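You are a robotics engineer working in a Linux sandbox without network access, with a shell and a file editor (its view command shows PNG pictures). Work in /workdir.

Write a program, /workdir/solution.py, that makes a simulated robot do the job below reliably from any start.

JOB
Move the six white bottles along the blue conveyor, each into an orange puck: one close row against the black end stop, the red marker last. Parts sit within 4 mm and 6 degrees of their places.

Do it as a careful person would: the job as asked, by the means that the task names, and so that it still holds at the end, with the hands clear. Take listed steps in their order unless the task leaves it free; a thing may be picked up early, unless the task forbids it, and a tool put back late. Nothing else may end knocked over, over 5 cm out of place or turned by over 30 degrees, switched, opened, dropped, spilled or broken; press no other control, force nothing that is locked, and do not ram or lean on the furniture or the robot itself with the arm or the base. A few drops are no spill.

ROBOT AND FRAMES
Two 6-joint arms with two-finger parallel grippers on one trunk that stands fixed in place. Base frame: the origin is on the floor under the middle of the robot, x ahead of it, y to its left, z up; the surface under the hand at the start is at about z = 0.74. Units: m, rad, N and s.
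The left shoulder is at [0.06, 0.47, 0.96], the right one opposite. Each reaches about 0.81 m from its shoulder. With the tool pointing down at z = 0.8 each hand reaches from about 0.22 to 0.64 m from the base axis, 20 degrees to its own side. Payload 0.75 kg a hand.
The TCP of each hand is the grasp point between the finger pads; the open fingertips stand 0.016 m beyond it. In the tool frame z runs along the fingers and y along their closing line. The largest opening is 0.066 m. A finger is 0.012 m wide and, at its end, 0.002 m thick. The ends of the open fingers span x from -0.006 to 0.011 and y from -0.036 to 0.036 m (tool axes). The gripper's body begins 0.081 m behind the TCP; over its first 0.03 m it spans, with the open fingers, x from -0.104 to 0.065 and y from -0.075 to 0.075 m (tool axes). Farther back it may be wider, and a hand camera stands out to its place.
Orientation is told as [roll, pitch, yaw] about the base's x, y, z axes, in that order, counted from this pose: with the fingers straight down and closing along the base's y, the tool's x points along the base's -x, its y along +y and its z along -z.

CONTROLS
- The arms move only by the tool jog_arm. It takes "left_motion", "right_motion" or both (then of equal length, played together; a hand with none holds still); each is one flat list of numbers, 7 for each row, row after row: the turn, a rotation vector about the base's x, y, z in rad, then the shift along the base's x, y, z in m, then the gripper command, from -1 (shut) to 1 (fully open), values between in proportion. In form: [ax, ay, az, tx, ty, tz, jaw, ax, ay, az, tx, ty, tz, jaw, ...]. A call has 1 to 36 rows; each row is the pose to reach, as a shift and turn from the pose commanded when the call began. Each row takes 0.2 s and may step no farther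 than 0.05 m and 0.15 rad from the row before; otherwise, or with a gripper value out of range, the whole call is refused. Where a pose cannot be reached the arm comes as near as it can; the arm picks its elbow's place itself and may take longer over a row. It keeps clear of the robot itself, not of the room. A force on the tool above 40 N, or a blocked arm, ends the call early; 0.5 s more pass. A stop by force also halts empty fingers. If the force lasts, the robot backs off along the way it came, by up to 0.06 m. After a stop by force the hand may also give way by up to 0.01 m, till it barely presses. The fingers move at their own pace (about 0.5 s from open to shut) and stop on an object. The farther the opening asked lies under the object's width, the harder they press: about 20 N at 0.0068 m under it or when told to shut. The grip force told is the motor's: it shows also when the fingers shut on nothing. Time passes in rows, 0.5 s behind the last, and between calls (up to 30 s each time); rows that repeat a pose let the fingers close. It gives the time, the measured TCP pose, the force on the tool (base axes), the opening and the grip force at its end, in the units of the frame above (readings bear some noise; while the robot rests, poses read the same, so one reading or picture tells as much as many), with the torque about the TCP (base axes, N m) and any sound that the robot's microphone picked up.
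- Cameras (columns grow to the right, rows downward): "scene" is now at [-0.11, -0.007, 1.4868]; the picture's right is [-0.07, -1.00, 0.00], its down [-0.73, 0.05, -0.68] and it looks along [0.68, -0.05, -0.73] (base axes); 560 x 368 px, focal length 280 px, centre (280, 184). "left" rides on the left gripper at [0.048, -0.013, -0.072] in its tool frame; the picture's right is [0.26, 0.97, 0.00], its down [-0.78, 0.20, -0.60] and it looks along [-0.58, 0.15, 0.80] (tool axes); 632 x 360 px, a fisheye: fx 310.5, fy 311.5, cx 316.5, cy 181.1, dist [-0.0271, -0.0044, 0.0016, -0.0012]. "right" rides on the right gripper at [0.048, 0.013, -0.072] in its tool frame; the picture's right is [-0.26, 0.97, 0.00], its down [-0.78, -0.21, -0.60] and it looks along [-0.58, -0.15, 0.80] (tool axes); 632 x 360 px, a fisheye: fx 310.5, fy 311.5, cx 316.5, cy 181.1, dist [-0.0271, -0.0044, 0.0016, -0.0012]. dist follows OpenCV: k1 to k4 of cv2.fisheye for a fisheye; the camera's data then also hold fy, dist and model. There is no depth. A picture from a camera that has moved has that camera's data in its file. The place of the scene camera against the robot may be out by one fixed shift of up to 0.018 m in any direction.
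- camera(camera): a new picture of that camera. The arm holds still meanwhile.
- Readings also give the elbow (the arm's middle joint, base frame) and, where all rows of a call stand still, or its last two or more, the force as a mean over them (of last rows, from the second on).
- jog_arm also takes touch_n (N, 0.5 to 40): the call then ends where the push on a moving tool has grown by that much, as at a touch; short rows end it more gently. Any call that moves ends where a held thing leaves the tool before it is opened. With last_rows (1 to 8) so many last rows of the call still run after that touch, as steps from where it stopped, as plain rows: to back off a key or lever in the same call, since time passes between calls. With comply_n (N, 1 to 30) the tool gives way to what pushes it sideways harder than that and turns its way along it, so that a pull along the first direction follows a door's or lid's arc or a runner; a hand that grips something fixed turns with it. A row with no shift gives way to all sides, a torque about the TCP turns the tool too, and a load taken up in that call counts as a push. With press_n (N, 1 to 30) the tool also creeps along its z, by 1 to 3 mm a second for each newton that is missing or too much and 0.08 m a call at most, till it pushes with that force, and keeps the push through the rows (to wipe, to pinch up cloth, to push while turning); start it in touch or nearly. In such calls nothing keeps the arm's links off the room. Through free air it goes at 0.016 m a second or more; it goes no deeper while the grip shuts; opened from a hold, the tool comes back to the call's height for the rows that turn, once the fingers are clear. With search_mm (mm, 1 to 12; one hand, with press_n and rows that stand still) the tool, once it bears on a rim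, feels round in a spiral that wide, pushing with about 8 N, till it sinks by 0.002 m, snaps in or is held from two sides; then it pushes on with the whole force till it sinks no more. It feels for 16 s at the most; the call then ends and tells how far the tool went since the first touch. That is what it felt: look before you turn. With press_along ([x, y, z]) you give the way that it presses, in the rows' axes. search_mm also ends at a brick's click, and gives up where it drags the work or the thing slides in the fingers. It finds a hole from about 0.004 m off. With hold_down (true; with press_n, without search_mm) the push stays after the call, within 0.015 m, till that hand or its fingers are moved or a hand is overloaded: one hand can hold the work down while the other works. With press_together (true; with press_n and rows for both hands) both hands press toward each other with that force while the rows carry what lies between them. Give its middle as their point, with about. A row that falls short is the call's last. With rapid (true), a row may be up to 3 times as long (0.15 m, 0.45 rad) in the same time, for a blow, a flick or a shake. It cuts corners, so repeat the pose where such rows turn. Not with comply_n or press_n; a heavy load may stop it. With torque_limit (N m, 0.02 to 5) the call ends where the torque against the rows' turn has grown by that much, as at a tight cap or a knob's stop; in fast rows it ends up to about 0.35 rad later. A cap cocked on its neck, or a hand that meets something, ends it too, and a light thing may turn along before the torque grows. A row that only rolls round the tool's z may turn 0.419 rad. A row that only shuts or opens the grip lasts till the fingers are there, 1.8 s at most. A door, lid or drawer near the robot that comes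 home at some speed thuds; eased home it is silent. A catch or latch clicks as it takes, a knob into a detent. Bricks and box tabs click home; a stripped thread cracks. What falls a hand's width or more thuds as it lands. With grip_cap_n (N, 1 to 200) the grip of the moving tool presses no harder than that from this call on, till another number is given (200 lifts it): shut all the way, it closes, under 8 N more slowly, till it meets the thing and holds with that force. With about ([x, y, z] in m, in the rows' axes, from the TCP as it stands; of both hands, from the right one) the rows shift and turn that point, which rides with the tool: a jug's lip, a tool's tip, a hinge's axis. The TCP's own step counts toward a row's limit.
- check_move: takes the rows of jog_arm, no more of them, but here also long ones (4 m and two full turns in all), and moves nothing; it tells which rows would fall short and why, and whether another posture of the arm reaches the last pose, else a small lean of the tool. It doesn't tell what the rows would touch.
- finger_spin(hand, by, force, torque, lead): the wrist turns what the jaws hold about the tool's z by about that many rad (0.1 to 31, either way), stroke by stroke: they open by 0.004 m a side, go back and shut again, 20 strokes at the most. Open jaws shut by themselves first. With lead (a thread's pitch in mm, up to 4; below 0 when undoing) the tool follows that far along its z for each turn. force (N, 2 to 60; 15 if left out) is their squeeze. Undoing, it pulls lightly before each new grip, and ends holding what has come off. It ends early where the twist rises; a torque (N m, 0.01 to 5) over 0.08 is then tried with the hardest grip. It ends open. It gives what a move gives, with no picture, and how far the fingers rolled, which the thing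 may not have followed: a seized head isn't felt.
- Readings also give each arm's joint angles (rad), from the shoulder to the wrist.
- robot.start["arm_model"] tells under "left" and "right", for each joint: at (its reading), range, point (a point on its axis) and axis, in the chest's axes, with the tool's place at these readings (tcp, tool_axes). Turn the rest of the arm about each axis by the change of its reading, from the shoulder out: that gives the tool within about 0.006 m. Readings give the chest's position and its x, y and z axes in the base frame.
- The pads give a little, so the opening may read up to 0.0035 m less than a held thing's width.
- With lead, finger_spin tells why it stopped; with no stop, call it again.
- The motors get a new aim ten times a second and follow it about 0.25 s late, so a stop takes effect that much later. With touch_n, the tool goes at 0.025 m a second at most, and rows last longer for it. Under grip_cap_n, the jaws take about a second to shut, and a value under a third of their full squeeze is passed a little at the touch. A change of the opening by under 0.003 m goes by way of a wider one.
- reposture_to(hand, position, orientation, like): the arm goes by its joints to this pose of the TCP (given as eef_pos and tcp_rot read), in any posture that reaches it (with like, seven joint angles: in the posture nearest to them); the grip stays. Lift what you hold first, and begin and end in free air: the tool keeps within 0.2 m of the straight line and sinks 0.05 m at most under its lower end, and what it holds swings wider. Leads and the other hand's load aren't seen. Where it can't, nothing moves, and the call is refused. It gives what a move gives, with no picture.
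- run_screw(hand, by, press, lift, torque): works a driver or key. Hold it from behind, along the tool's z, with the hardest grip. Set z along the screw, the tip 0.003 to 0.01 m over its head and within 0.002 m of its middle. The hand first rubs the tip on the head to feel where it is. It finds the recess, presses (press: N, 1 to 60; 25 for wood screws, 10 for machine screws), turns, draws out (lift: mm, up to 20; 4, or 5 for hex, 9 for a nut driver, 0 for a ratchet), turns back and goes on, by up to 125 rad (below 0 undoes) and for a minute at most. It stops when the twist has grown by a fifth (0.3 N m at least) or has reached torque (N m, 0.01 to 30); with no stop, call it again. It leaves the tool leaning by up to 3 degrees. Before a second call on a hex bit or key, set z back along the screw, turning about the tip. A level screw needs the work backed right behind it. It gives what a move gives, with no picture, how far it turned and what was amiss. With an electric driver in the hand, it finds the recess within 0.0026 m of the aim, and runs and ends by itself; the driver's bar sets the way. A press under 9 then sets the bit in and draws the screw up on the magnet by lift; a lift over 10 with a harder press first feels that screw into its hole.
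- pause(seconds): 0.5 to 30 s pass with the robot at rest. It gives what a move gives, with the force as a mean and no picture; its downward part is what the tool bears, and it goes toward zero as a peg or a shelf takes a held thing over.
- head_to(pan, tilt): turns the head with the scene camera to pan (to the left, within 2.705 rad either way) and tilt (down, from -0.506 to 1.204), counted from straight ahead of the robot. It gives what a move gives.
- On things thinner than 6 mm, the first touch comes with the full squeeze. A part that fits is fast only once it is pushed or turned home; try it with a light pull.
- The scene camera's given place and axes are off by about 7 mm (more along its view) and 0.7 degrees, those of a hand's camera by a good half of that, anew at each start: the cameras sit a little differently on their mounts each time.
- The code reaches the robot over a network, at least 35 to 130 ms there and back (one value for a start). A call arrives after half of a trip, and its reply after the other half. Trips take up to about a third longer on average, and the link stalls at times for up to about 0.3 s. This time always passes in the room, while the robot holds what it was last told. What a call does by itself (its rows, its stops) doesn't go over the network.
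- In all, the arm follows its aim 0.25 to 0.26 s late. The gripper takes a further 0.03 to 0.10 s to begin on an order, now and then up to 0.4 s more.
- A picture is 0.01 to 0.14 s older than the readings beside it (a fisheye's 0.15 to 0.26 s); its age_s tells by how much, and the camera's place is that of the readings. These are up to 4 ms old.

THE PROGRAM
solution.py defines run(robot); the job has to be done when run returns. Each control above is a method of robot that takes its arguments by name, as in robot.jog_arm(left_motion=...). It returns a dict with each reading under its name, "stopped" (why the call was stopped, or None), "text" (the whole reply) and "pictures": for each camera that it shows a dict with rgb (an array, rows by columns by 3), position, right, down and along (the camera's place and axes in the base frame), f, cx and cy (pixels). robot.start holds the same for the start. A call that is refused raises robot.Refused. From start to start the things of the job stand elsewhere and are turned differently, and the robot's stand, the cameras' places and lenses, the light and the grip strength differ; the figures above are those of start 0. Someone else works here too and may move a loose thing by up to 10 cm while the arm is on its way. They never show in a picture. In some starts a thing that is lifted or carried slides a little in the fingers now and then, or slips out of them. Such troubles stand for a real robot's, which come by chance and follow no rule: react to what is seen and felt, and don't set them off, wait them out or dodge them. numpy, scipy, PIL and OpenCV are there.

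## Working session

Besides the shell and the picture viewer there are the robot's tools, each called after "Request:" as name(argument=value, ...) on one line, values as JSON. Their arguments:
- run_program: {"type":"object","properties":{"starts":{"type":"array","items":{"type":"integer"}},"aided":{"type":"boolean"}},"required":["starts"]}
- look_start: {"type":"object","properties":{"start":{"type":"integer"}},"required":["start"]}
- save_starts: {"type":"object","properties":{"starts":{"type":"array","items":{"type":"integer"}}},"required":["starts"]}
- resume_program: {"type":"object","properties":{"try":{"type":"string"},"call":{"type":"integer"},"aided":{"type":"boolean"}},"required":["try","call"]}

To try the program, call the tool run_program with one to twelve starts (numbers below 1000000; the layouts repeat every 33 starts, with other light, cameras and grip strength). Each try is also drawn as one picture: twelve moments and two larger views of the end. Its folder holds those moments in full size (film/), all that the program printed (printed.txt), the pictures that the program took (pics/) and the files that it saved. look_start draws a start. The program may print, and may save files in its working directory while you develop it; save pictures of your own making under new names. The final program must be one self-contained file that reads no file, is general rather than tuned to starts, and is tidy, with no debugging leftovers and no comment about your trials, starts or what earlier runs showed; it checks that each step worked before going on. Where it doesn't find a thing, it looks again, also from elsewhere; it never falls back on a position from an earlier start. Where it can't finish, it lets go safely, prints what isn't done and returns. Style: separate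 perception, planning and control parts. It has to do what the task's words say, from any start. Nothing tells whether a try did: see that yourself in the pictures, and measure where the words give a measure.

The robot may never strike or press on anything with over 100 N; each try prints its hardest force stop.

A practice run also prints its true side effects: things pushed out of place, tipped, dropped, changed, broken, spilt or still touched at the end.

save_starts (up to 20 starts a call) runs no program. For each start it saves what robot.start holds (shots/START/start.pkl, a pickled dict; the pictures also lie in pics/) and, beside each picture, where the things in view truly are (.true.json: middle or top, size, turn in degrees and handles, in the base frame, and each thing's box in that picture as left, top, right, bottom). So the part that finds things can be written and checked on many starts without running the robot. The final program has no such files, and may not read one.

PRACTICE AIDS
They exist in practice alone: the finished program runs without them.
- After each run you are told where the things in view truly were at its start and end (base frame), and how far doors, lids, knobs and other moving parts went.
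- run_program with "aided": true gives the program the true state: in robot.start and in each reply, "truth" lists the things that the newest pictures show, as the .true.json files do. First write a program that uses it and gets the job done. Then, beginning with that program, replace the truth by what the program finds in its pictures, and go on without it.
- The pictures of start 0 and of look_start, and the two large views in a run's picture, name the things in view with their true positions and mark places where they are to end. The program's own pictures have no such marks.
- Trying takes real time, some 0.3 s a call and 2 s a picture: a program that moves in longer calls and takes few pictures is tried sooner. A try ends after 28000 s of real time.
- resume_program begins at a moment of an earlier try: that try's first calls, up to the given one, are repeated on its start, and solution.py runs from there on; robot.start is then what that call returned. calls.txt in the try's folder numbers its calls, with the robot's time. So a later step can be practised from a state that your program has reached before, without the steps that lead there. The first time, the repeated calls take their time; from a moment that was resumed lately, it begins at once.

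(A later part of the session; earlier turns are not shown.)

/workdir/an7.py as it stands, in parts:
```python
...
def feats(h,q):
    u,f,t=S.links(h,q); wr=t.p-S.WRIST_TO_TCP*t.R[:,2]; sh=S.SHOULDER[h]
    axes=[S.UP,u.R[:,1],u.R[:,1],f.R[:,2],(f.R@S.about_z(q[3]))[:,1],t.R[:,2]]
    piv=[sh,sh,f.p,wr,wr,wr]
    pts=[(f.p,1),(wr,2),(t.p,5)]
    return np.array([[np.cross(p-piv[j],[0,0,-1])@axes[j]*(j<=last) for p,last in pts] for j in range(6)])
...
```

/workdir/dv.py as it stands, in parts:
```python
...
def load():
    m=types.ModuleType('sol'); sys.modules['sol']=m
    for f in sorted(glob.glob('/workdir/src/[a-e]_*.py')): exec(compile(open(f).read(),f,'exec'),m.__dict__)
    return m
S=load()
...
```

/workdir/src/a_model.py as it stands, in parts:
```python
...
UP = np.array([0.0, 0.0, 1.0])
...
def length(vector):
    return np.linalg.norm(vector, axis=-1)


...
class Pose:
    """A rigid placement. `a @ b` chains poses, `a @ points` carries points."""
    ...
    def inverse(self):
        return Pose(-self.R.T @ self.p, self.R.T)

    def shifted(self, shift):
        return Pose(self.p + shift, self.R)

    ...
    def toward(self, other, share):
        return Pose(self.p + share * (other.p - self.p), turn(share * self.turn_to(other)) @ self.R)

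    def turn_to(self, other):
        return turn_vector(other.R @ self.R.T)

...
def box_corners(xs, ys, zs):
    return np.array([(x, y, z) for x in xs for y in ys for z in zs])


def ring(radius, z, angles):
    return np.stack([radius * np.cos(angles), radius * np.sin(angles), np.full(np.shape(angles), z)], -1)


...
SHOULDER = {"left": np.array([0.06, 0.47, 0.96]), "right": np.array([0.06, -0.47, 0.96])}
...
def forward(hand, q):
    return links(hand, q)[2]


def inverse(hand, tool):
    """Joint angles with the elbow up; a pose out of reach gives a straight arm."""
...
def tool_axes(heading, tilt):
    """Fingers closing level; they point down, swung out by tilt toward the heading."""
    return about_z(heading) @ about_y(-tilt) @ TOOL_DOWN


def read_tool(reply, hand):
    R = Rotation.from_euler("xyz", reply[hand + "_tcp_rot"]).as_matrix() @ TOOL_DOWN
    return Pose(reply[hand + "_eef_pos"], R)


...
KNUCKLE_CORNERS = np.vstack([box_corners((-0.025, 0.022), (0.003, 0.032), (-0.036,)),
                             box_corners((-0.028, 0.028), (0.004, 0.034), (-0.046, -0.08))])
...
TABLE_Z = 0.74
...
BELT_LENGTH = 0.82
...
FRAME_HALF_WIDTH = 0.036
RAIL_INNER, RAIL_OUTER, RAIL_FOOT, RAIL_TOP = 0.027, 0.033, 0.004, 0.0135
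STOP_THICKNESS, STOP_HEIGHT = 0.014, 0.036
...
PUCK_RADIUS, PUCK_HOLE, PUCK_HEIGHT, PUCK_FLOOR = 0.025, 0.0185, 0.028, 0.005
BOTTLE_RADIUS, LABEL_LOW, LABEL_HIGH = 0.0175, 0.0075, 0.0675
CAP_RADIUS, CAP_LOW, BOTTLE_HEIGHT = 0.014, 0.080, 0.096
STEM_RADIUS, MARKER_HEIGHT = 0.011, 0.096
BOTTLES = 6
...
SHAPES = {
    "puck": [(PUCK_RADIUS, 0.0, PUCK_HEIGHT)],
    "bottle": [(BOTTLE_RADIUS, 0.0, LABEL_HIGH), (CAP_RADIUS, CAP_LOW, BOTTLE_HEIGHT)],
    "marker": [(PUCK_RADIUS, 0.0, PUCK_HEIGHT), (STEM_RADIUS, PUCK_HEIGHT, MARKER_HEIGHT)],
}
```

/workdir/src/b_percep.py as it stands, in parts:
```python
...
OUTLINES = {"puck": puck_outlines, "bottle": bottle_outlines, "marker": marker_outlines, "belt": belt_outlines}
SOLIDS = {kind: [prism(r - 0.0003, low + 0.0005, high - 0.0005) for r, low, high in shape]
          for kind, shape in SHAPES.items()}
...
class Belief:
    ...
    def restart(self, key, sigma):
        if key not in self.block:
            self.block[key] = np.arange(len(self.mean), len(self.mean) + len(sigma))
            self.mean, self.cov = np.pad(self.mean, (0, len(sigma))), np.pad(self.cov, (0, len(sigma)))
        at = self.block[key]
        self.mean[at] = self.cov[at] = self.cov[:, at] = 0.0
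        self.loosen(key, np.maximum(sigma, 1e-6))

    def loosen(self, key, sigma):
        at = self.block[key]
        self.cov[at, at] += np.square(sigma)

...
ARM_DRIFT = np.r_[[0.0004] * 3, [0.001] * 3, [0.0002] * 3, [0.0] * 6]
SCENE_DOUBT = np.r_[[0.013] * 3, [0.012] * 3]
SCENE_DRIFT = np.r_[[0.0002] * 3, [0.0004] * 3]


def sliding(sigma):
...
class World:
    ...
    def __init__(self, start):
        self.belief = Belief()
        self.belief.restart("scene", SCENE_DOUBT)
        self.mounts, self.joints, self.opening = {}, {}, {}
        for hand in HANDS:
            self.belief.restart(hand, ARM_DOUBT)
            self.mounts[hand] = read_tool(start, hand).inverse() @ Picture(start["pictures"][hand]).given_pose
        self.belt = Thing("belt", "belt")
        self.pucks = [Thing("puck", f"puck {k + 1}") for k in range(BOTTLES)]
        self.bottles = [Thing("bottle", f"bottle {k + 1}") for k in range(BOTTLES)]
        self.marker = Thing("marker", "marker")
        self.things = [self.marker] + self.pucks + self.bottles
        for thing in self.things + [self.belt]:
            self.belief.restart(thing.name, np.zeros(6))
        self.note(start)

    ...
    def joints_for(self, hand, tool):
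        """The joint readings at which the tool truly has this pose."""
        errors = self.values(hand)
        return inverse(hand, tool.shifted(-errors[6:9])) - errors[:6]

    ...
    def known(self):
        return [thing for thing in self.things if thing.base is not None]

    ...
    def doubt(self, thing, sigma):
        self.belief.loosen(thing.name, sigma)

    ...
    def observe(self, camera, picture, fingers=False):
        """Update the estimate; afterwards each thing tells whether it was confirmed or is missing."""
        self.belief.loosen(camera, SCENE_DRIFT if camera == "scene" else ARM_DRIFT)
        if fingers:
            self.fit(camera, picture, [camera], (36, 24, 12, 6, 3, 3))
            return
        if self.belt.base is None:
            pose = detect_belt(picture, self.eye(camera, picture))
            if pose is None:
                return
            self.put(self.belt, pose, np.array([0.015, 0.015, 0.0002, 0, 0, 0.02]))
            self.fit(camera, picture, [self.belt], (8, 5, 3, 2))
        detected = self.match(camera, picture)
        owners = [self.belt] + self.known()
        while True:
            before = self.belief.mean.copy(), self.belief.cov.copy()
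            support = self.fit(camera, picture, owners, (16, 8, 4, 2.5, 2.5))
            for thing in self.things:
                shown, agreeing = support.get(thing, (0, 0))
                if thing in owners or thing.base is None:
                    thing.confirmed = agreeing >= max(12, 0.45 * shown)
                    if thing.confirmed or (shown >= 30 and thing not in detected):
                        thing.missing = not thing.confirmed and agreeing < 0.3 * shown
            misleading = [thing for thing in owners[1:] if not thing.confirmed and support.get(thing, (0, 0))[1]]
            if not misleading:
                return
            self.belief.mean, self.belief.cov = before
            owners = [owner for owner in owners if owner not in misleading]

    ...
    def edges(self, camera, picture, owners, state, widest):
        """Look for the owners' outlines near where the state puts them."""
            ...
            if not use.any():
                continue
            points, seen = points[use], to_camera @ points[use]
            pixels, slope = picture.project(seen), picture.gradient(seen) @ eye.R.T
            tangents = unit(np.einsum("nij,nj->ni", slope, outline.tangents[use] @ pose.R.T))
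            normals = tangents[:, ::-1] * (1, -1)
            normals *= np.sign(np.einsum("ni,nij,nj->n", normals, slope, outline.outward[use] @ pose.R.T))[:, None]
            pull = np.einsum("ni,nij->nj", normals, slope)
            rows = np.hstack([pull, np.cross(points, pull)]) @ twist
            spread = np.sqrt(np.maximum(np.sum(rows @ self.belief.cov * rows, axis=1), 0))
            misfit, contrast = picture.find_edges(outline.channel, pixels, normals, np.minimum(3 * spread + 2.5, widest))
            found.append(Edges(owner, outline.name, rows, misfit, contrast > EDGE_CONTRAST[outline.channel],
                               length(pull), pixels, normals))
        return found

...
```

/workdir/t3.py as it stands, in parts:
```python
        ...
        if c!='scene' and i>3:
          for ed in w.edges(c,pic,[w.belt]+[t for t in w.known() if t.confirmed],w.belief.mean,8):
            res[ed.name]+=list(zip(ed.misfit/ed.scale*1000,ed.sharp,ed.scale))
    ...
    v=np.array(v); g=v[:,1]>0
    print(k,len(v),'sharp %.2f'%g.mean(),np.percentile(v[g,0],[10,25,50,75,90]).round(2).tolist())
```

View /workdir/v/a.png

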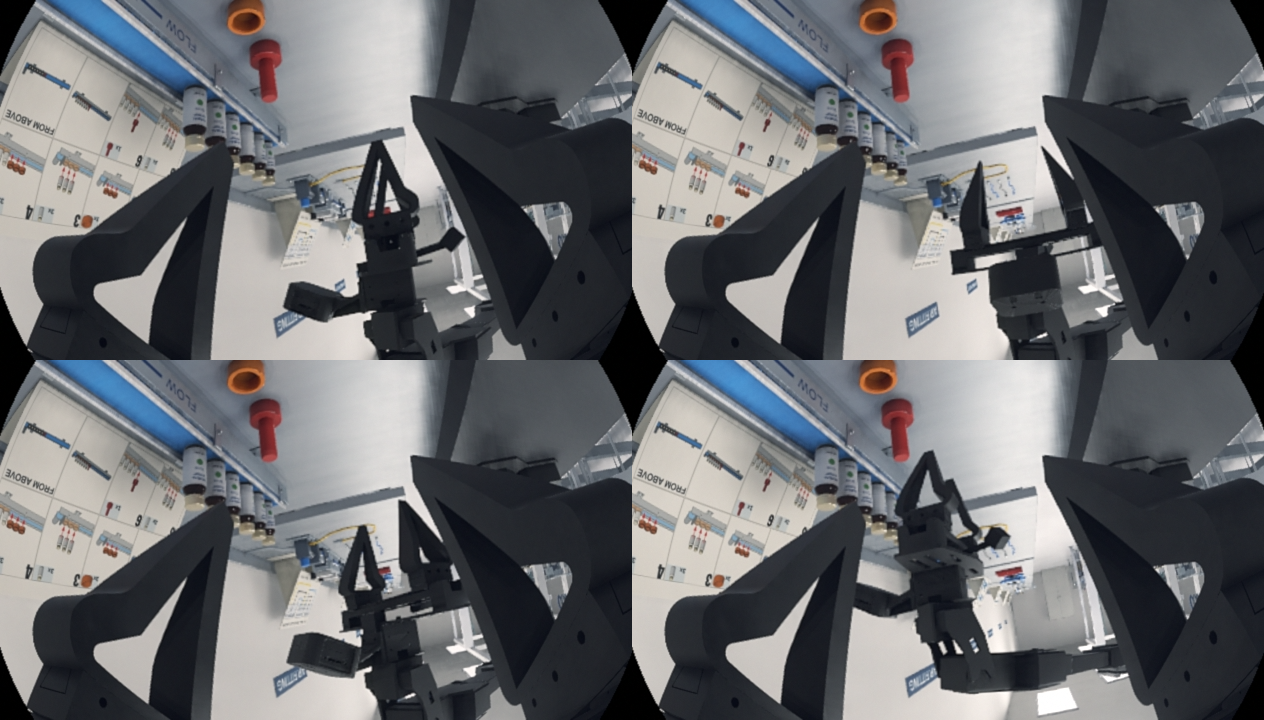

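```bash
cd /workdir; cat > t2.py <<'E'
from dv import *
M=pickle.load(open('runs/005_start2/mv.pkl','rb'))
q0=None
for i,(h,p,R,r) in enumerate(M[5:59]):
    qc=S.inverse(h,S.Pose(p,R@S.TOOL_DOWN)); q=S.inverse(h,S.read_tool(r,h))
    if q0 is None: q0=qc
    print(i,(qc-q0)*1000,(q-q0)*1000,r['time_s'])
E
python3 t2.py; cat > an8.py <<'E'
from dv import *
np.set_printoptions(precision=2)
exec(open('an7.py').read().split('allF')[0].split('precision=2)')[1])
D=[l for s in (1,2,5) for l in pickle.load(open(f'runs/006_start{s}/sag.pkl','rb'))]
F=np.array([feats(l[0],l[3]) for l in D]); e=np.array([l[3]-l[2] for l in D])*1000; dq=np.array([l[2]-l[1] for l in D]); w=np.sign(dq)
for j in range(6):
    ok=abs(dq[:,j])>0.025*(1.7 if j==1 else 1)
    f=F[:,j][:,np.abs(F[:,j]).max(0)>1e-6]
    A=np.c_[w[:,j],f,w[:,j][:,None]*abs(f[:,-2:].sum(1,keepdims=True))] if f.shape[1] else np.c_[w[:,j]]
    c=np.linalg.lstsq(A[ok],e[ok,j],rcond=None)[0]; r=(e[:,j]-A@c)[ok]; print(j,c,r.std().round(2),np.percentile(r,[2,25,75,98]))
E
python3 an8.py
```

```text
0 [0. 0. 0. 0. 0. 0.] [-1.2  9.7 14.6  0.3 -1.3 -1.3] 66.8
1 [-0.6  4.3 -7.7  0.   3.4 -0.6] [-1.2 10.1 13.9  0.3 -1.  -1.4] 67.6
2 [ -1.2   8.6 -15.4   0.    6.8  -1.2] [-0.5 15.   5.7  0.4  2.3 -0.7] 68.5
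3 [ -1.8  12.9 -23.2   0.   10.3  -1.8] [-1.4 18.5 -0.9  0.3  5.4 -1.5] 69.3
4 [ -2.4  17.3 -31.1   0.   13.8  -2.4] [ -1.3  25.6 -14.7   0.3  12.2  -1.4] 70.2
5 [ -1.8  12.9 -23.2   0.   10.3  -1.8] [ -1.6  25.3 -14.3   1.3   8.5  -1.8] 71.0
6 [ -1.2   8.6 -15.4   0.    6.8  -1.2] [ -1.4  25.6 -14.1   1.    7.1  -1.6] 71.9
7 [-0.6  4.3 -7.7  0.   3.4 -0.6] [-1.8 26.6 -3.3  1.6  3.6 -2.1] 72.8
8 [0. 0. 0. 0. 0. 0.] [-1.3 26.1  2.4  0.4  0.9 -1.4] 73.6
9 [ 0.6 -4.2  7.6  0.  -3.4  0.6] [-1.8 25.4 16.3  1.  -7.2 -2.1] 74.5
10 [ 1.2 -8.5 15.1  0.  -6.7  1.2] [-1.6 25.5 22.6  0.7 -8.2 -1.9] 75.3
11 [  1.8 -12.6  22.6   0.  -10.    1.8] [-1.6 24.7 26.8  1.3 -9.7 -2. ] 76.2
12 [  2.4 -16.8  30.    0.  -13.2   2.4] [ -1.5  19.6  35.1   1.3 -12.9  -1.9] 77.0
13 [  3.  -20.9  37.3   0.  -16.4   3. ] [ -1.5  16.8  39.8   1.3 -14.8  -1.9] 77.9
14 [  2.4 -16.8  30.    0.  -13.2   2.4] [ -1.2  16.4  40.1   1.3 -14.8  -1.7] 78.7
15 [  1.8 -12.6  22.6   0.  -10.    1.8] [ -1.2  16.3  39.9   1.3 -14.5  -1.7] 79.6
16 [ 1.2 -8.5 15.1  0.  -6.7  1.2] [ -0.9  15.7  36.9   0.7 -12.8  -1.2] 80.5
17 [ 0.6 -4.2  7.6  0.  -3.4  0.6] [-0.7 16.8 21.7  1.  -4.  -1. ] 81.3
18 [ 2.4 -2.8  5.   0.  -2.2  2.4] [-0.5 17.3 20.5  1.  -3.3 -0.8] 82.2
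19 [ 4.2 -1.4  2.5  0.  -1.1  4.2] [-0.4 15.9 22.5  0.4 -5.9 -0.6] 83.0
20 [ 5.9  0.1 -0.1  0.   0.1  5.9] [-0.5 17.2 13.1  0.4 -0.9 -0.7] 83.9
21 [ 7.7  1.5 -2.8  0.   1.2  7.7] [ 2.3 15.9 11.7 -0.2 -0.1  2.2] 84.9
22 [ 9.5  3.  -5.4  0.   2.4  9.5] [ 4.1 16.1 12.1 -0.1 -0.6  4. ] 85.8
23 [ 7.7  1.5 -2.8  0.   1.2  7.7] [ 4.2 16.6 11.1 -0.1 -0.2  4.1] 86.6
24 [ 5.9  0.1 -0.1  0.   0.1  5.9] [ 4.2 16.6 11.1 -0.1 -0.2  4.1] 87.5
25 [ 4.2 -1.4  2.5  0.  -1.1  4.2] [ 4.2 16.6 11.1 -0.1 -0.2  4.1] 88.4
26 [ 2.4 -2.8  5.   0.  -2.2  2.4] [ 3.5 17.  10.3  1.4 -1.4  3.3] 89.2
27 [ 0.6 -4.2  7.6  0.  -3.4  0.6] [ 4.4 17.3 12.8 -0.1 -2.6  4.3] 90.1
28 [-1.2 -5.7 10.1  0.  -4.5 -1.2] [ 4.4 17.4 13.  -0.1 -2.9  4.3] 90.9
29 [-3.  -7.1 12.7  0.  -5.6 -3. ] [ 2.8 18.  16.6  0.5 -5.2  4.6] 91.8
30 [-4.7 -8.5 15.1  0.  -6.7 -4.7] [-0.5 16.3 19.7  0.4 -6.6  1.3] 92.6
31 [-6.5 -9.8 17.6  0.  -7.8 -6.5] [-1.4 16.8 24.6  0.4 -8.9  0.4] 93.5
32 [-4.7 -8.5 15.1  0.  -6.7 -4.7] [-1.6 16.6 24.6  0.4 -8.7  0.2] 94.3
33 [-3.  -7.1 12.7  0.  -5.6 -3. ] [-1.7 16.  25.4  0.4 -8.9  0.1] 95.2
34 [-1.2 -5.7 10.1  0.  -4.5 -1.2] [-1.7 15.9 25.2  0.4 -8.6  0.1] 96.0
35 [ 0.6 -4.2  7.6  0.  -3.4  0.6] [-1.9 16.7 21.5  1.  -3.7 -0.2] 96.9
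36 [ 0.6 -4.8  5.2  0.  -0.4  0.6] [-1.9 15.6 22.8  1.  -4.  -0.2] 97.7
37 [ 0.6 -5.3  2.8  0.   2.5  0.6] [-2.  16.  20.1  1.7  0.3 -0.4] 98.6
38 [ 0.6 -5.8  0.3  0.   5.5  0.6] [-0.9 15.5 18.4 -0.2  3.2  1. ] 99.4
39 [ 0.6 -6.3 -2.1  0.   8.4  0.6] [-1.5 15.3 17.9  1.7  3.1  0.2] 100.3
40 [ 0.6 -6.8 -4.6  0.  11.4  0.6] [-1.  15.9 13.3 -0.2  7.9  0.8] 101.1
41 [ 0.6 -6.3 -2.1  0.   8.4  0.6] [-1.8 15.7 13.3  1.7  7.4 -0.2] 102.0
42 [ 0.6 -5.8  0.3  0.   5.5  0.6] [-1.7 16.1 11.8  1.7  8.4 -0.1] 102.9
43 [ 0.6 -5.3  2.8  0.   2.5  0.6] [-1.3 14.8 15.4  0.1  1.4  0.6] 103.7
44 [ 0.6 -4.8  5.2  0.  -0.4  0.6] [-1.  15.9 13.3  0.4  0.1  0.8] 104.6
45 [ 0.6 -4.2  7.6  0.  -3.4  0.6] [-1.  15.9 13.3  0.4  0.1  0.8] 105.5
46 [ 0.6 -3.7 10.   0.  -6.3  0.6] [-1.3 15.2 14.6  1.4 -3.9  0.4] 106.3
47 [ 0.6 -3.1 12.3  0.  -9.2  0.6] [-0.9 16.5 12.2  0.1 -6.6  1. ] 107.2
48 [  0.6  -2.6  14.7   0.  -12.1   0.6] [-0.9 16.7 13.1  0.1 -7.7  1. ] 108.0
49 [  0.6  -2.   17.    0.  -15.    0.6] [ -1.1  15.5  21.8   0.7 -13.2   0.7] 108.9
50 [  0.6  -2.6  14.7   0.  -12.1   0.6] [ -1.4  15.8  21.5   1.4 -11.4   0.3] 109.8
51 [ 0.6 -3.1 12.3  0.  -9.2  0.6] [-0.4 17.  18.8 -0.2 -8.3  1.5] 110.6
52 [ 0.6 -3.7 10.   0.  -6.3  0.6] [-0.4 15.6 21.4 -0.2 -9.4  1.5] 111.6
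53 [ 0.6 -4.2  7.6  0.  -3.4  0.6] [-0.6 15.9 20.9  0.1 -5.2  1.2] 112.4
0 [-4.64] 2.22 [-4.6  -1.48  1.28  4.41]
1 [  0.71  16.33  19.24  15.75 -13.43] 2.27 [-4.21 -1.55  1.5   4.63]
2 [-9.48 29.49  4.56  2.48] 3.32 [-6.08 -2.    2.06  6.97]
3 [-1.37 50.46 -9.16] 3.37 [-7.95 -2.25  1.54  5.72]
4 [-1.54 37.07  0.07] 3.19 [-6.01 -1.79  2.4   6.23]
5 [-4.45] 4.28 [-8.87 -2.59  2.01  9.13]
```

```bash
cd /workdir; cat > t2.py <<'E'
from dv import *
M=pickle.load(open('runs/005_start2/mv.pkl','rb'))
q0=None
for i,(h,p,R,r) in enumerate(M[5:59]):
    qc=S.inverse(h,S.Pose(p,R@S.TOOL_DOWN)); T=S.read_tool(r,h); q=S.inverse(h,T); qj=np.delete(r[h+'_joint angles'],2)
    if q0 is None: q0=qc; p0=p
    if i<20 or i>42: print(i,(qc-q0)*1000,(qj-q0)*1000,(q-qj)*1000,(T.p-S.forward(h,qj).p)*1000,(T.p-p0)*1000,r[h+'_tcp_rot'])
E
python3 t2.py
```

```text
0 [0. 0. 0. 0. 0. 0.] [-1.1 11.4 12.9  2.   0.1 -1.1] [-0.1 -1.7  1.8 -1.7 -1.4 -0.2] [ 0.1 -0.4  0.4] [-3.3 -1.7 -9.5] [-0.007, 0.022, 0.0]
1 [-0.6  4.3 -7.7  0.   3.4 -0.6] [-1.1 11.4 12.9  2.   0.1 -1.1] [-0.1 -1.2  1.  -1.7 -1.1 -0.2] [ 0.2 -0.4  0.4] [-3.2 -1.7 -9.5] [-0.007, 0.022, 0.0]
2 [ -1.2   8.6 -15.4   0.    6.8  -1.2] [-1.1 15.4  3.9  2.   5.1 -1.1] [ 0.6 -0.3  1.9 -1.6 -2.8  0.5] [ 0.1  0.  -0.4] [-2.3 -1.  -9.7] [-0.007, 0.022, 0.0]
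3 [ -1.8  12.9 -23.2   0.   10.3  -1.8] [-1.1 18.4 -1.1  2.   7.1 -1.1] [-0.3  0.1  0.3 -1.7 -1.7 -0.4] [ 0.4 -0.4 -0.2] [-1.4 -1.2 -9.6] [-0.007, 0.022, 0.0]
4 [ -2.4  17.3 -31.1   0.   13.8  -2.4] [ -1.1  25.4 -15.1   2.   14.1  -1.1] [-0.1  0.2  0.4 -1.7 -2.  -0.2] [ 0.4 -0.3 -0.3] [ 0.1 -0.6 -9.3] [-0.007, 0.022, 0.0]
5 [ -1.8  12.9 -23.2   0.   10.3  -1.8] [ -1.1  25.4 -15.1   2.   10.1  -1.1] [-0.5 -0.   0.9 -0.7 -1.6 -0.7] [ 0.2 -0.3 -0.2] [ 0.7 -0.4 -9.3] [-0.005, 0.019, 0.0]
6 [ -1.2   8.6 -15.4   0.    6.8  -1.2] [ -1.1  25.4 -15.1   2.    9.1  -1.1] [-0.3  0.2  1.1 -1.  -2.  -0.5] [ 0.3 -0.3 -0.4] [ 0.9 -0.3 -9.5] [-0.005, 0.018, 0.0]
7 [-0.6  4.3 -7.7  0.   3.4 -0.6] [-1.1 27.4 -3.1  2.   3.1 -1.1] [-0.7 -0.8 -0.2 -0.4  0.4 -1. ] [ 0.1 -0.4  0.5] [ -0.9  -1.  -13.2] [-0.007, 0.026, 0.0]
8 [0. 0. 0. 0. 0. 0.] [-1.1 27.4  1.9  2.   2.1 -1.1] [-0.1 -1.3  0.5 -1.6 -1.2 -0.3] [ 0.3 -0.3  0.5] [ -1.7  -1.2 -14.6] [-0.009, 0.028, 0.0]
9 [ 0.6 -4.2  7.6  0.  -3.4  0.6] [-1.1 27.4 14.9  2.  -3.9 -1.1] [-0.7 -2.   1.4 -1.  -3.3 -1. ] [ 0.6 -0.4  0.6] [ -3.3  -1.9 -18.3] [-0.01, 0.033, 0.0]
10 [ 1.2 -8.5 15.1  0.  -6.7  1.2] [-1.1 27.4 21.9  2.  -6.9 -1.1] [-0.5 -1.9  0.7 -1.3 -1.4 -0.8] [ 0.4 -0.4  0.8] [ -4.6  -2.3 -20.2] [-0.012, 0.038, 0.0]
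11 [  1.8 -12.6  22.6   0.  -10.    1.8] [-1.1 25.4 24.9  0.  -8.9 -1.1] [-0.5 -0.7  1.9  1.3 -0.9 -0.9] [-0.2 -0.1 -0.2] [ -5.3  -2.4 -21. ] [-0.012, 0.04, 0.0]
12 [  2.4 -16.8  30.    0.  -13.2   2.4] [ -1.1  20.4  31.9   0.  -10.9  -1.1] [-0.4 -0.8  3.2  1.3 -2.1 -0.8] [-0.3 -0.  -0.5] [ -6.4  -2.7 -20.7] [-0.012, 0.04, 0.0]
13 [  3.  -20.9  37.3   0.  -16.4   3. ] [ -1.1  18.4  36.9   0.  -11.9  -1.1] [-0.4 -1.6  2.9  1.3 -3.  -0.8] [-0.1  0.1 -0. ] [ -7.   -2.9 -20.6] [-0.012, 0.04, 0.0]
14 [  2.4 -16.8  30.    0.  -13.2   2.4] [ -1.1  17.4  36.9   0.  -11.9  -1.1] [-0.1 -1.   3.2  1.3 -2.9 -0.6] [-0.2  0.1 -0.4] [ -7.1  -2.8 -20.5] [-0.012, 0.04, 0.0]
15 [  1.8 -12.6  22.6   0.  -10.    1.8] [ -1.1  17.4  38.9   0.  -11.9  -1.1] [-0.1 -1.   1.   1.3 -2.6 -0.6] [0.3 0.3 0.2] [ -7.1  -2.8 -20.4] [-0.012, 0.04, 0.0]
16 [ 1.2 -8.5 15.1  0.  -6.7  1.2] [-1.1 17.4 33.9  0.  -8.9 -1.1] [ 0.2 -1.7  3.   0.7 -3.9 -0.1] [ 0.   0.3 -0. ] [ -6.7  -2.6 -19.2] [-0.012, 0.038, 0.0]
17 [ 0.6 -4.2  7.6  0.  -3.4  0.6] [-1.1 17.4 21.9  0.  -3.9 -1.1] [ 0.5 -0.6 -0.2  1.  -0.2  0.2] [-0.   0.5  0.4] [ -4.9  -1.8 -15.3] [-0.01, 0.033, 0.0]
18 [ 2.4 -2.8  5.   0.  -2.2  2.4] [-1.1 17.4 21.9  0.  -3.9 -1.1] [ 0.6 -0.1 -1.4  1.   0.6  0.3] [0.1 0.6 0.5] [ -4.8  -1.7 -15.2] [-0.01, 0.033, 0.0]
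19 [ 4.2 -1.4  2.5  0.  -1.1  4.2] [-1.1 17.4 21.9  0.  -3.9 -1.1] [ 0.8 -1.5  0.6  0.4 -2.   0.6] [0.2 0.6 0.6] [ -4.7  -1.7 -15.1] [-0.01, 0.031, 0.0]
43 [ 0.6 -5.3  2.8  0.   2.5  0.6] [-1.1 15.4 14.9  0.   3.1 -1.1] [-0.2 -0.6  0.5  0.1 -1.7  1.7] [0.3 0.  0.1] [ -4.2  -2.1 -12.4] [-0.01, 0.03, -0.002]
44 [ 0.6 -4.8  5.2  0.  -0.4  0.6] [-1.1 15.4 12.9  0.   0.1 -1.1] [ 0.1  0.5  0.5  0.4 -0.   1.9] [-0.2  0.1 -0.4] [ -3.6  -1.7 -12.4] [-0.009, 0.028, -0.002]
45 [ 0.6 -4.2  7.6  0.  -3.4  0.6] [-1.1 15.4 14.9  0.   0.1 -1.1] [ 0.1  0.5 -1.5  0.4 -0.   1.9] [0.3 0.2 0.2] [ -3.6  -1.7 -12.4] [-0.009, 0.028, -0.002]
46 [ 0.6 -3.7 10.   0.  -6.3  0.6] [-1.1 15.4 14.9  0.  -3.9 -1.1] [-0.2 -0.2 -0.3  1.4  0.   1.5] [0.  0.2 0.2] [ -3.1  -1.5 -12.4] [-0.007, 0.025, -0.002]
47 [ 0.6 -3.1 12.3  0.  -9.2  0.6] [-1.1 15.4 14.9  0.  -6.9 -1.1] [ 0.2  1.1 -2.6  0.1  0.3  2.1] [0.5 0.3 0.2] [ -2.1  -1.2 -12.4] [-0.007, 0.021, -0.002]
48 [  0.6  -2.6  14.7   0.  -12.1   0.6] [-1.1 15.4 14.9  0.  -6.9 -1.1] [ 0.2  1.3 -1.8  0.1 -0.9  2.1] [ 0.5  0.3 -0.2] [ -2.1  -1.2 -12.8] [-0.007, 0.021, -0.002]
49 [  0.6  -2.   17.    0.  -15.    0.6] [ -1.1  15.4  21.9   0.  -11.9  -1.1] [-0.   0.1 -0.1  0.7 -1.4  1.8] [ 0.2  0.2 -0. ] [ -3.   -1.5 -14.7] [-0.007, 0.023, -0.002]
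50 [  0.6  -2.6  14.7   0.  -12.1   0.6] [ -1.1  15.4  21.9   0.  -11.9  -1.1] [-0.3  0.5 -0.4  1.4  0.4  1.5] [-0.1  0.1 -0.1] [ -3.3  -1.6 -14.8] [-0.007, 0.025, -0.002]
51 [ 0.6 -3.1 12.3  0.  -9.2  0.6] [ -1.1  15.4  21.9   0.  -10.9  -1.1] [ 0.7  1.6 -3.  -0.2  2.6  2.6] [0.  0.4 0.1] [ -3.4  -1.4 -14.6] [-0.009, 0.026, -0.002]
52 [ 0.6 -3.7 10.   0.  -6.3  0.6] [-1.1 15.4 21.9  0.  -8.9 -1.1] [ 0.7  0.2 -0.5 -0.2 -0.6  2.7] [0.1 0.4 0. ] [ -3.7  -1.5 -14.6] [-0.009, 0.026, -0.002]
53 [ 0.6 -4.2  7.6  0.  -3.4  0.6] [-1.1 15.4 21.9  0.  -4.9 -1.1] [ 0.5  0.5 -1.   0.1 -0.3  2.3] [0.2 0.4 0. ] [ -4.4  -1.8 -14.6] [-0.01, 0.03, -0.002]
```

```bash
cd /workdir; python3 - <<'E'
import json,glob
for s in range(12):
  for f in glob.glob(f'shots/{s}/pics/*.true.json'):
    T=json.load(open(f))['things']
    L=[t for t in T if t['name']=='leaflet']; B=[t for t in T if t['name']=='white bottle']
    if L and B: print(s,L[0],B[0]['centre'] if 'centre' in B[0] else B[0]); break
print(T[0],T[1])
print(open('shots/2/pics/000_right.json').read())
E
tail -5 runs/006_start2/calls.txt; ls runs/006_start2; python3 - <<'E'
import pickle
M=pickle.load(open('/workdir/runs/005_start2/mv.pkl','rb')); print(M[10][3]['text'])
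E
```

```text
5 {'name': 'leaflet', 'centre': [0.744, -0.065, 0.873], 'size': [0.42, 0.193, 0.265], 'yaw': -94.0, 'tilt': 0, 'foot_top_z': [0.74, 1.005], 'box': [290, 73, 409, 154]} [0.567, 0.135, 0.85]
{'name': 'orange puck', 'centre': [0.431, -0.306, 0.754], 'size': [0.05, 0.05, 0.028], 'yaw': -82.0, 'tilt': 0, 'foot_top_z': [0.74, 0.768], 'box': [27, 67, 56, 103]} {'name': 'white bottle', 'centre': [0.567, 0.108, 0.85], 'size': [0.035, 0.035, 0.096], 'yaw': -34.0, 'tilt': 0, 'foot_top_z': [0.802, 0.898], 'box': [183, 202, 225, 262]}
{"position": [0.2988, -0.0481, 1.0893], "right": [0.2498, 0.9681, -0.0205], "down": [0.7839, -0.1897, 0.5912], "along": [0.5684, -0.1637, -0.8062], "f": 310.5, "cx": 316.5, "cy": 181.1, "fy": 311.5, "dist": [-0.0271, -0.0044, 0.0016, -0.0012], "model": "fisheye", "age_s": 0.216}
179 628.0 s pause
180 628.1 s camera
181 629.5 s reposture_to
182 630.8 s pause
183 630.9 s camera
calls.txt
film
film.png
hand.pkl
pics
printed.txt
sag.pkl
solution.py
time_s: 71.0
left_eef_pos: [0.3002, 0.5498, 1.095]
left_tcp_rot: [-0.005, 0.019, -0.002]
left_wrist_force: [0.1, 0.8, 0.3]
left_torque: [0.0, -0.01, 0.02]
left_opening: 0.0659
left_grasp_force: 0.1
left_joint angles: [-0.319, -0.332, 0.0, 1.798, -0.002, 1.696, -0.323]
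left_elbow: [0.0211, 0.4579, 1.2626]
right_eef_pos: [0.5667, -0.3004, 0.9107]
right_tcp_rot: [-0.005, 0.019, 0.0]
right_wrist_force: [2.1, 0.7, 2.3]
right_torque: [0.0, 0.06, -0.03]
right_opening: 0.0655
right_grasp_force: 0.0
right_joint angles: [0.323, 0.71, 0.0, 0.988, 0.002, 1.464, 0.323]
right_elbow: [0.2879, -0.394, 1.1488]
right joints allow a turn about the tool's z of: [2.618, -3.316]
chest position: [0.0002, 0.0002, 0.9601]
chest axes: [[1.0, 0.0, 0.0], [0.0, 1.0, 0.0], [0.0, 0.0, 1.0]]
head pan, tilt: [0.309, 0.991]
```

```bash
cd /workdir; python3 - <<'E'
s=open('src/b_percep.py').read()
s=s.replace('''        self.belief.restart("scene", SCENE_DOUBT)
''','''        self.belief.restart("scene", SCENE_DOUBT)
        self.belief.restart("bias", np.ones(len(OUTLINE_NAMES)))
''')
s=s.replace('''        self.belief.loosen(camera, SCENE_DRIFT if camera == "scene" else ARM_DRIFT)
''','''        self.belief.restart("bias", np.ones(len(OUTLINE_NAMES)))
        self.belief.loosen(camera, SCENE_DRIFT if camera == "scene" else ARM_DRIFT)
        if camera != "scene":
            self.joints[camera] = inverse(camera, picture.given_pose @ self.mounts[camera].inverse())
        for thing in self.known():
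            if not thing.holder:
                self.doubt(thing, THING_DRIFT)
''')
s=s.replace('''SCENE_DRIFT = np.r_[[0.0002] * 3, [0.0004] * 3]
''','''SCENE_DRIFT = np.r_[[0.0002] * 3, [0.0004] * 3]
THING_DRIFT = np.r_[0.0001, 0.0001, [0.0] * 4]
''')
s=s.replace('''            rows = np.hstack([pull, np.cross(points, pull)]) @ twist
''','''            rows = np.hstack([pull, np.cross(points, pull)]) @ twist
            bias = self.belief.block["bias"][OUTLINE_NAMES.index(outline.name)]
            rows[:, bias] = np.hypot(0.3, 0.0002 * length(pull))
            pixels = pixels + normals * (rows[:, bias] * state[bias])[:, None]
''')
s=s.replace('''SOLIDS = {kind: [prism''','''OUTLINE_NAMES = ("puck top", "puck foot", "puck side", "hole", "base top", "base foot", "base side", "stem top", "stem side",
                 "label top", "label foot", "label side", "cap foot", "cap side", "cap top",
                 "rail top", "rail foot", "belt edge", "stop", "finger")
SOLIDS = {kind: [prism''')
open('src/b_percep.py','w').write(s)
s=open('t3.py').read()
s=s.replace("for ed in w.edges(c,pic,[w.belt]+[t for t in w.known() if t.confirmed],w.belief.mean,8):","st=w.belief.mean.copy(); st[w.belief.block['bias']]=0\n          for ed in w.edges(c,pic,[w.belt]+[t for t in w.known() if t.confirmed],st,8):")
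s=s.replace("print(k,len(v),'sharp %.2f'%g.mean(),np.percentile(v[g,0],[10,25,50,75,90]).round(2).tolist())","A=np.c_[np.ones(g.sum()),1000/v[g,2]]; ok=abs(v[g,0]-np.median(v[g,0]))<1; print(k,len(v),'sharp %.2f'%g.mean(),np.percentile(v[g,0],[10,25,50,75,90]).round(2).tolist(),'mm+px',np.linalg.lstsq(A[ok],v[g,0][ok],rcond=None)[0].round(2).tolist())")
open('t3.py','w').write(s)
E
python3 t3.py v | awk 'NR%2==1 || NR>60'
```

```text
1 scene CCCCCCCCCCCCC [5.1 3.9] [4.8 8.9] [ 577.8 -405.5  802. ] 0.57 0.5s
3 right .CCCC.C...... [0.9 1.6] [4.2 6. ] [ 567.1 -403.5  802. ] 0.13 0.4s
5 right .CC.CCCCCC.C. [-2.4 -0.2] [1.6 2.2] [ 563.8 -399.5  802. ] 0.19 0.7s
7 right CCCC.CC...... [-1.1  0.7] [2.2 1.8] [ 562.3 -394.7  802. ] -0.08 0.5s
9 right CC.C..C...... [-1.1  0.8] [2.1 1.6] [ 562.2 -394.2  802. ] -0.09 0.5s
11 right .C.CCCC...... [-0.4  0.2] [2.8 1.4] [ 561.9 -394.3  802. ] -0.18 0.5s
13 left CC...CCCCC.C. [-0.5  1.1] [3.  1.3] [ 561.5 -393.3  802. ] -0.21 0.6s
15 left CC...CCCCC.C. [-2.4  1.4] [1.8 1.6] [ 561.4 -392.8  801.9] -0.01 0.4s
17 left CC.C.CCCCC... [-3.   1.5] [1.5 1.4] [ 561.2 -392.5  801.9] 0.04 0.5s
19 left CCCCCCCCCC.C. [-3.5  0.8] [1.3 1.4] [ 561.4 -393.   801.9] 0.1 0.5s
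21 left CCCC.CC..C... [-3.7  0.6] [1.2 1.3] [ 561.2 -393.1  801.9] 0.1 0.5s
23 left CC...CCCCCCCC [-4.   0.7] [1.1 1.3] [ 561.1 -392.9  801.9] 0.12 0.5s
2 right ..CCCC....... [-11.9   5.5] [ 4.5 10.1] [ 562.2 -397.8  802. ] 1.02 0.5s
4 right ..CCCC....... [-6.3  5.5] [5.6 7.1] [ 567.6 -394.   802. ] 1.05 0.5s
6 right ..CC.CCCCCCC. [-6.7  5. ] [4.8 5.3] [ 565.7 -392.9  802. ] 0.88 0.7s
8 right CCCC.C....... [-5.5  4.3] [4.2 4. ] [ 565.3 -389.8  802. ] 0.72 0.4s
10 right ..CC..CCCCCC. [-4.8  4.3] [4.1 3.6] [ 565.6 -389.9  802. ] 0.7 0.7s
12 right ..CCCC....... [-4.3  4. ] [3.1 2.9] [ 564.8 -390.   802. ] 0.54 0.7s
14 left CCCC......... [0.5 1.5] [0.9 2.5] [ 566.7 -393.   802. ] 0.22 0.4s
16 left CCCC..C.CCCC. [1.4 0.5] [1.  2.3] [ 567.3 -393.9  802. ] 0.18 0.5s
18 left C.CCCCCCC..CC [1.  0.1] [0.7 2.1] [ 567.  -394.1  802. ] 0.2 0.8s
20 left ..CC.CCC.CC.. [0.7 0.2] [0.8 1.8] [ 566.9 -393.7  802. ] 0.23 0.4s
22 left CCCCCCC.C..C. [0.6 0.2] [0.9 1.8] [ 566.8 -393.5  802. ] 0.24 0.7s
1 scene CCCCCCCCCCCCC [5.1 3.9] [4.8 8.9] [ 577.8 -405.5  802. ] 0.57 0.5s
3 right CCCCCC....... [0.8 1.2] [1.5 1. ] [ 565.1 -396.   802. ] 0.03 0.4s
5 right .C.CCCC...... [0.4 1.3] [2.2 1.4] [ 563.5 -398.3  802. ] -0.04 0.5s
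7 right ......C...... [-0.2  0.9] [2.2 1.4] [ 562.7 -398.9  802.1] -0.06 0.3s
9 right ..C.......... [0.1 0.7] [2.8 1.6] [ 562.7 -398.7  801.9] -0.15 0.3s
11 right ..C.......... [0.2 0.6] [2.9 1.7] [ 562.5 -398.3  801.9] -0.18 0.3s
13 right .C....C...... [0.2 0.7] [2.6 1.8] [ 562.7 -397.9  801.9] -0.16 0.5s
rail top 1047 sharp 0.75 [-0.09, 0.12, 0.33, 0.52, 0.68] mm+px [0.02, 0.28]
belt edge 831 sharp 0.74 [-0.01, 0.13, 0.34, 0.55, 0.72] mm+px [0.21, 0.12]
puck top 2730 sharp 0.85 [-0.54, -0.28, -0.09, 0.07, 0.22] mm+px [0.04, -0.13]
puck foot 1957 sharp 0.39 [-1.59, -1.27, -0.9, -0.61, -0.46] mm+px [0.09, -0.92]
puck side 1257 sharp 0.69 [-0.86, -0.64, -0.4, -0.11, 0.04] mm+px [0.29, -0.59]
hole 3174 sharp 0.73 [-0.5, -0.19, 0.11, 0.64, 1.23] mm+px [-0.22, 0.29]
label top 1082 sharp 0.90 [-0.28, -0.13, 0.05, 0.36, 0.59] mm+px [-0.23, 0.33]
label foot 1201 sharp 0.76 [-0.32, -0.01, 0.28, 0.46, 0.62] mm+px [0.44, -0.19]
label side 1792 sharp 0.53 [0.08, 0.34, 0.52, 0.7, 0.97] mm+px [0.07, 0.43]
base top 264 sharp 0.70 [-0.84, -0.65, -0.48, -0.23, -0.02] mm+px [0.27, -0.68]
base foot 304 sharp 0.55 [-1.24, -0.78, -0.59, -0.46, -0.24] mm+px [0.1, -0.64]
base side 186 sharp 0.70 [-0.9, -0.59, -0.25, -0.05, 0.09] mm+px [0.46, -0.68]
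stem top 127 sharp 0.80 [-0.36, -0.1, 0.09, 0.24, 0.43] mm+px [0.37, -0.35]
stem side 313 sharp 0.35 [-0.41, 0.02, 0.71, 1.05, 1.19] mm+px [1.22, -0.44]
cap foot 999 sharp 0.67 [-1.16, -0.91, -0.67, -0.42, -0.2] mm+px [-0.53, -0.15]
cap side 437 sharp 0.61 [-0.7, -0.32, -0.07, 0.11, 0.22] mm+px [0.51, -0.64]
cap top 632 sharp 0.49 [-0.88, -0.66, -0.51, -0.38, -0.22] mm+px [-0.1, -0.41]
stop 80 sharp 0.51 [-0.55, -0.42, -0.24, 0.16, 1.99] mm+px [-0.46, 0.25]
rail foot 16 sharp 0.88 [-0.09, -0.05, 0.03, 0.2, 0.24] mm+px [0.64, -1.16]
```

```bash
cd /workdir; python3 - <<'E'
s=open('src/b_percep.py').read()
a=s.index('OUTLINE_NAMES = ('); b=s.index('SOLIDS = {kind: [prism')
s=s[:a]+'''# Blur and shading shift each kind of edge outward by about so many pixels.
EDGE_SHIFT = {"puck top": -0.1, "puck foot": -0.8, "puck side": -0.35, "hole": 0.1, "base top": -0.45, "base foot": -0.55,
              "base side": -0.25, "stem top": 0.0, "stem side": -0.25, "label top": 0.1, "label foot": 0.25,
              "label side": 0.5, "cap foot": -0.15, "cap side": -0.1, "cap top": -0.5, "rail top": 0.3, "rail foot": 0.0,
              "belt edge": 0.3, "stop": -0.2, "finger": 0.0}
'''+s[b:]
s=s.replace('len(OUTLINE_NAMES)','len(EDGE_SHIFT)').replace('OUTLINE_NAMES.index','list(EDGE_SHIFT).index')
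s=s.replace('(rows[:, bias] * state[bias])[:, None]','(EDGE_SHIFT[outline.name] + rows[:, bias] * state[bias])[:, None]')
open('src/b_percep.py','w').write(s)
s=open('src/a_model.py').read()
s=s.replace('STEM_RADIUS, MARKER_HEIGHT = 0.011, 0.096','STEM_RADIUS, MARKER_HEIGHT = 0.012, 0.096').replace('0.014, 0.080, 0.096','0.014, 0.0805, 0.096')
open('src/a_model.py','w').write(s)
E
cat > src/c_plan.py <<'E'


# ======================================================================================
# Planning: clearances, grips, relay spots and paths
# ======================================================================================

PAD = np.array([0.0029, 0.0, 0.011])
GRIP_HEIGHT = {"puck": 0.0215, "bottle": 0.088, "marker": 0.084}
GRIP_WIDTH = {"puck": 2 * PUCK_RADIUS, "bottle": 2 * CAP_RADIUS, "marker": 2 * STEM_RADIUS}
APPROACH_OPENING = {"puck": 0.062, "bottle": 0.042, "marker": 0.04}
RELEASE_OPENING = {"puck": 0.057, "bottle": 0.035, "marker": 0.032}
HEIGHT = {kind: shape[-1][2] for kind, shape in SHAPES.items()}
STAND_OFF = 0.04
JOINT_LOW = np.array([-2.0, -1.2, 0.55, -2.5, 0.25, -2.6])
JOINT_HIGH = np.array([2.0, 1.19, 2.7, 2.5, 2.1, 2.6])

Grip = namedtuple("Grip", "cost heading tilt")
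Carry = namedtuple("Carry", "cost hand source target")


def between(start, end, count):
    return np.array(start) + np.linspace(0, 1, count)[:, None] * (np.array(end) - start)


FINGER_POINTS = np.vstack([between(tip, root, 15) for tip, root in (
    ((-0.0025, 0.0, 0.016), (-0.022, 0.005, -0.04)), ((-0.0025, 0.002, 0.016), (-0.02, 0.024, -0.04)),
    ((0.008, 0.0, 0.016), (0.02, 0.005, -0.04)), ((0.008, 0.002, 0.016), (0.02, 0.024, -0.04)))] + [KNUCKLE_CORNERS])
BODY_POINTS = np.vstack([box_corners((-0.025, 0.025), np.linspace(-0.075, 0.075, 11), (-0.081, -0.111)),
                         box_corners((-0.104, -0.08, -0.05), (-0.025, 0.0, 0.025), (-0.081, -0.125)),
                         box_corners((-0.035, 0.035), (-0.035, 0.0, 0.035), (-0.11, -0.14, -0.2))])
CAMERA_POINTS = np.vstack([box_corners((0.039,), (-0.011, 0.011), (-0.066,)), box_corners((0.056,), (-0.011, 0.011), (-0.073,)),
                           box_corners((0.065,), (-0.011, 0.011), (-0.086,)), box_corners((0.045,), (-0.011, 0.011), (-0.095,))])


def hand_points(hand, opening):
    finger = FINGER_POINTS + (0, opening / 2, 0)
    camera = CAMERA_POINTS + (0, 0.013 if hand == "right" else -0.013, 0)
    return np.vstack([finger, finger * (1, -1, 1), BODY_POINTS, camera])


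def load_points(kind):
    angles = np.linspace(0, 2 * np.pi, 12, endpoint=False)
    return np.vstack([ring(radius, z, angles) for radius, low, high in SHAPES[kind] for z in (low, high)])


def outside(excess):
    """The signed distance from a box or cylinder, given by how much each of its bounds is passed."""
    return length(np.maximum(excess, 0)) + np.minimum(excess.max(axis=-1), 0)


class Obstacles:
    """The table, the conveyor, the card behind it and the things, apart from one."""

    def __init__(self, world, apart_from=None):
        self.to_belt = world.pose(world.belt).inverse()
        cylinders = []
        for thing in world.known():
            if thing is not apart_from and not thing.holder:
                pose = world.pose(thing)
                cylinders += [(*pose.p[:2], radius, pose.p[2] + high) for radius, _, high in SHAPES[thing.kind]]
                if thing.kind == "bottle":
                    cylinders.append((*pose.p[:2], BOTTLE_RADIUS, pose.p[2] + CAP_LOW - 0.003))
        self.cylinders = np.array(cylinders).reshape(-1, 4)

    def distance(self, points):
        x, y, z = (self.to_belt @ points).T
        along = np.abs(y - BELT_LENGTH / 2 + 0.025) - BELT_LENGTH / 2 - 0.025
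        gaps = [points[:, 2] - TABLE_Z,
                outside(np.stack([np.abs(x) - FRAME_HALF_WIDTH, along, z], -1)),
                outside(np.stack([np.abs(np.abs(x) - RAIL_OUTER) - (RAIL_OUTER - RAIL_INNER), along, z - RAIL_TOP], -1)),
                outside(np.stack([np.abs(x) - FRAME_HALF_WIDTH, np.abs(y + STOP_THICKNESS / 2) - STOP_THICKNESS / 2,
                                  z - STOP_HEIGHT], -1)),
                0.9 * (0.055 + 0.5 * (points[:, 2] - TABLE_Z) - x)]
        if len(self.cylinders):
            radial = length(points[:, None, :2] - self.cylinders[:, :2]) - self.cylinders[:, 2]
            gaps.append(outside(np.stack([radial, points[:, 2:] - self.cylinders[:, 3]], -1)).min(axis=1))
        return np.min(gaps, axis=0)

    def clearance(self, points):
        return self.distance(points).min()


def reachable(joints):
    return bool(np.all(joints > JOINT_LOW) and np.all(joints < JOINT_HIGH))


def bearing(hand, point):
    return np.arctan2(*(point - SHOULDER[hand])[1::-1])


def gripping(kind, foot, grip):
    """The tool's pose with its pads on a thing that stands at the foot."""
    axes = tool_axes(grip.heading, grip.tilt)
    return Pose(foot + UP * GRIP_HEIGHT[kind] - axes @ PAD, axes)


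def backed_off(tool, distance):
    return tool.shifted(-distance * tool.R[:, 2])


def stand_off(tool):
    """The pose from which the open fingers go in straight, their tips well over the thing's top."""
    return backed_off(tool, STAND_OFF * 0.8 / -tool.R[2, 2])


def best_grip(world, obstacles, hand, kind, foot, tilt, opening, rise):
    """The heading that leaves the hand the most room at a thing's foot, and lets it rise from there."""
    points, grips = hand_points(hand, opening), []
    for swing in np.radians(np.arange(-90, 91, 10)):
        grip = Grip(0.0, bearing(hand, foot) + swing, tilt)
        tool = gripping(kind, foot, grip)
        joints = world.joints_for(hand, tool)
        if not all(reachable(world.joints_for(hand, pose)) for pose in (tool, tool.shifted(UP * rise), stand_off(tool))):
            continue
        gaps = obstacles.distance(np.vstack([pose @ points for pose in (tool, backed_off(tool, 0.015), stand_off(tool))]))
        wanted = np.tile(np.where(points[:, 2] > 0.0, 0.006, np.where(points[:, 2] > -0.02, 0.009, 0.016)), 3)
        cost = (3 * max(0.0, (1 - gaps / wanted).max()) ** 2 + 0.12 * swing ** 2
                + 4 * max(0.0, 0.8 - joints[2]) ** 2 + 3 * max(0.0, 0.5 - joints[4]) ** 2)
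        if gaps.min() > 0.0005:
            grips.append(grip._replace(cost=cost))
    return min(grips, default=None)


def plan_carry(world, thing, foot, hand):
    """The best grips at both ends for one hand to carry a thing upright to the foot, or None."""
    obstacles, start, carries = Obstacles(world, thing), world.pose(thing).p, []
    top = max(start[2], foot[2]) + PUCK_HEIGHT + 0.012
    for tilt in np.radians(np.arange(0, 58, 5)):
        if carries and 1.5 * tilt ** 2 > min(carries).cost:
            break
        target = best_grip(world, obstacles, hand, thing.kind, foot, tilt, RELEASE_OPENING[thing.kind], top - foot[2])
        source = target and best_grip(world, obstacles, hand, thing.kind, start, tilt, APPROACH_OPENING[thing.kind], top - start[2])
        if source:
            carries.append(Carry(source.cost + target.cost + 1.5 * tilt ** 2, hand, source, target))
    return min(carries, default=None)


def straight(start, end, step):
    """Poses along the straight way, without the first."""
    count = int(np.ceil(max(length(end.p - start.p) / step, length(start.turn_to(end)) / (4 * step), 1)))
    return [start.toward(end, (k + 1) / count) for k in range(count)]
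E
```

```text
(no output)
```

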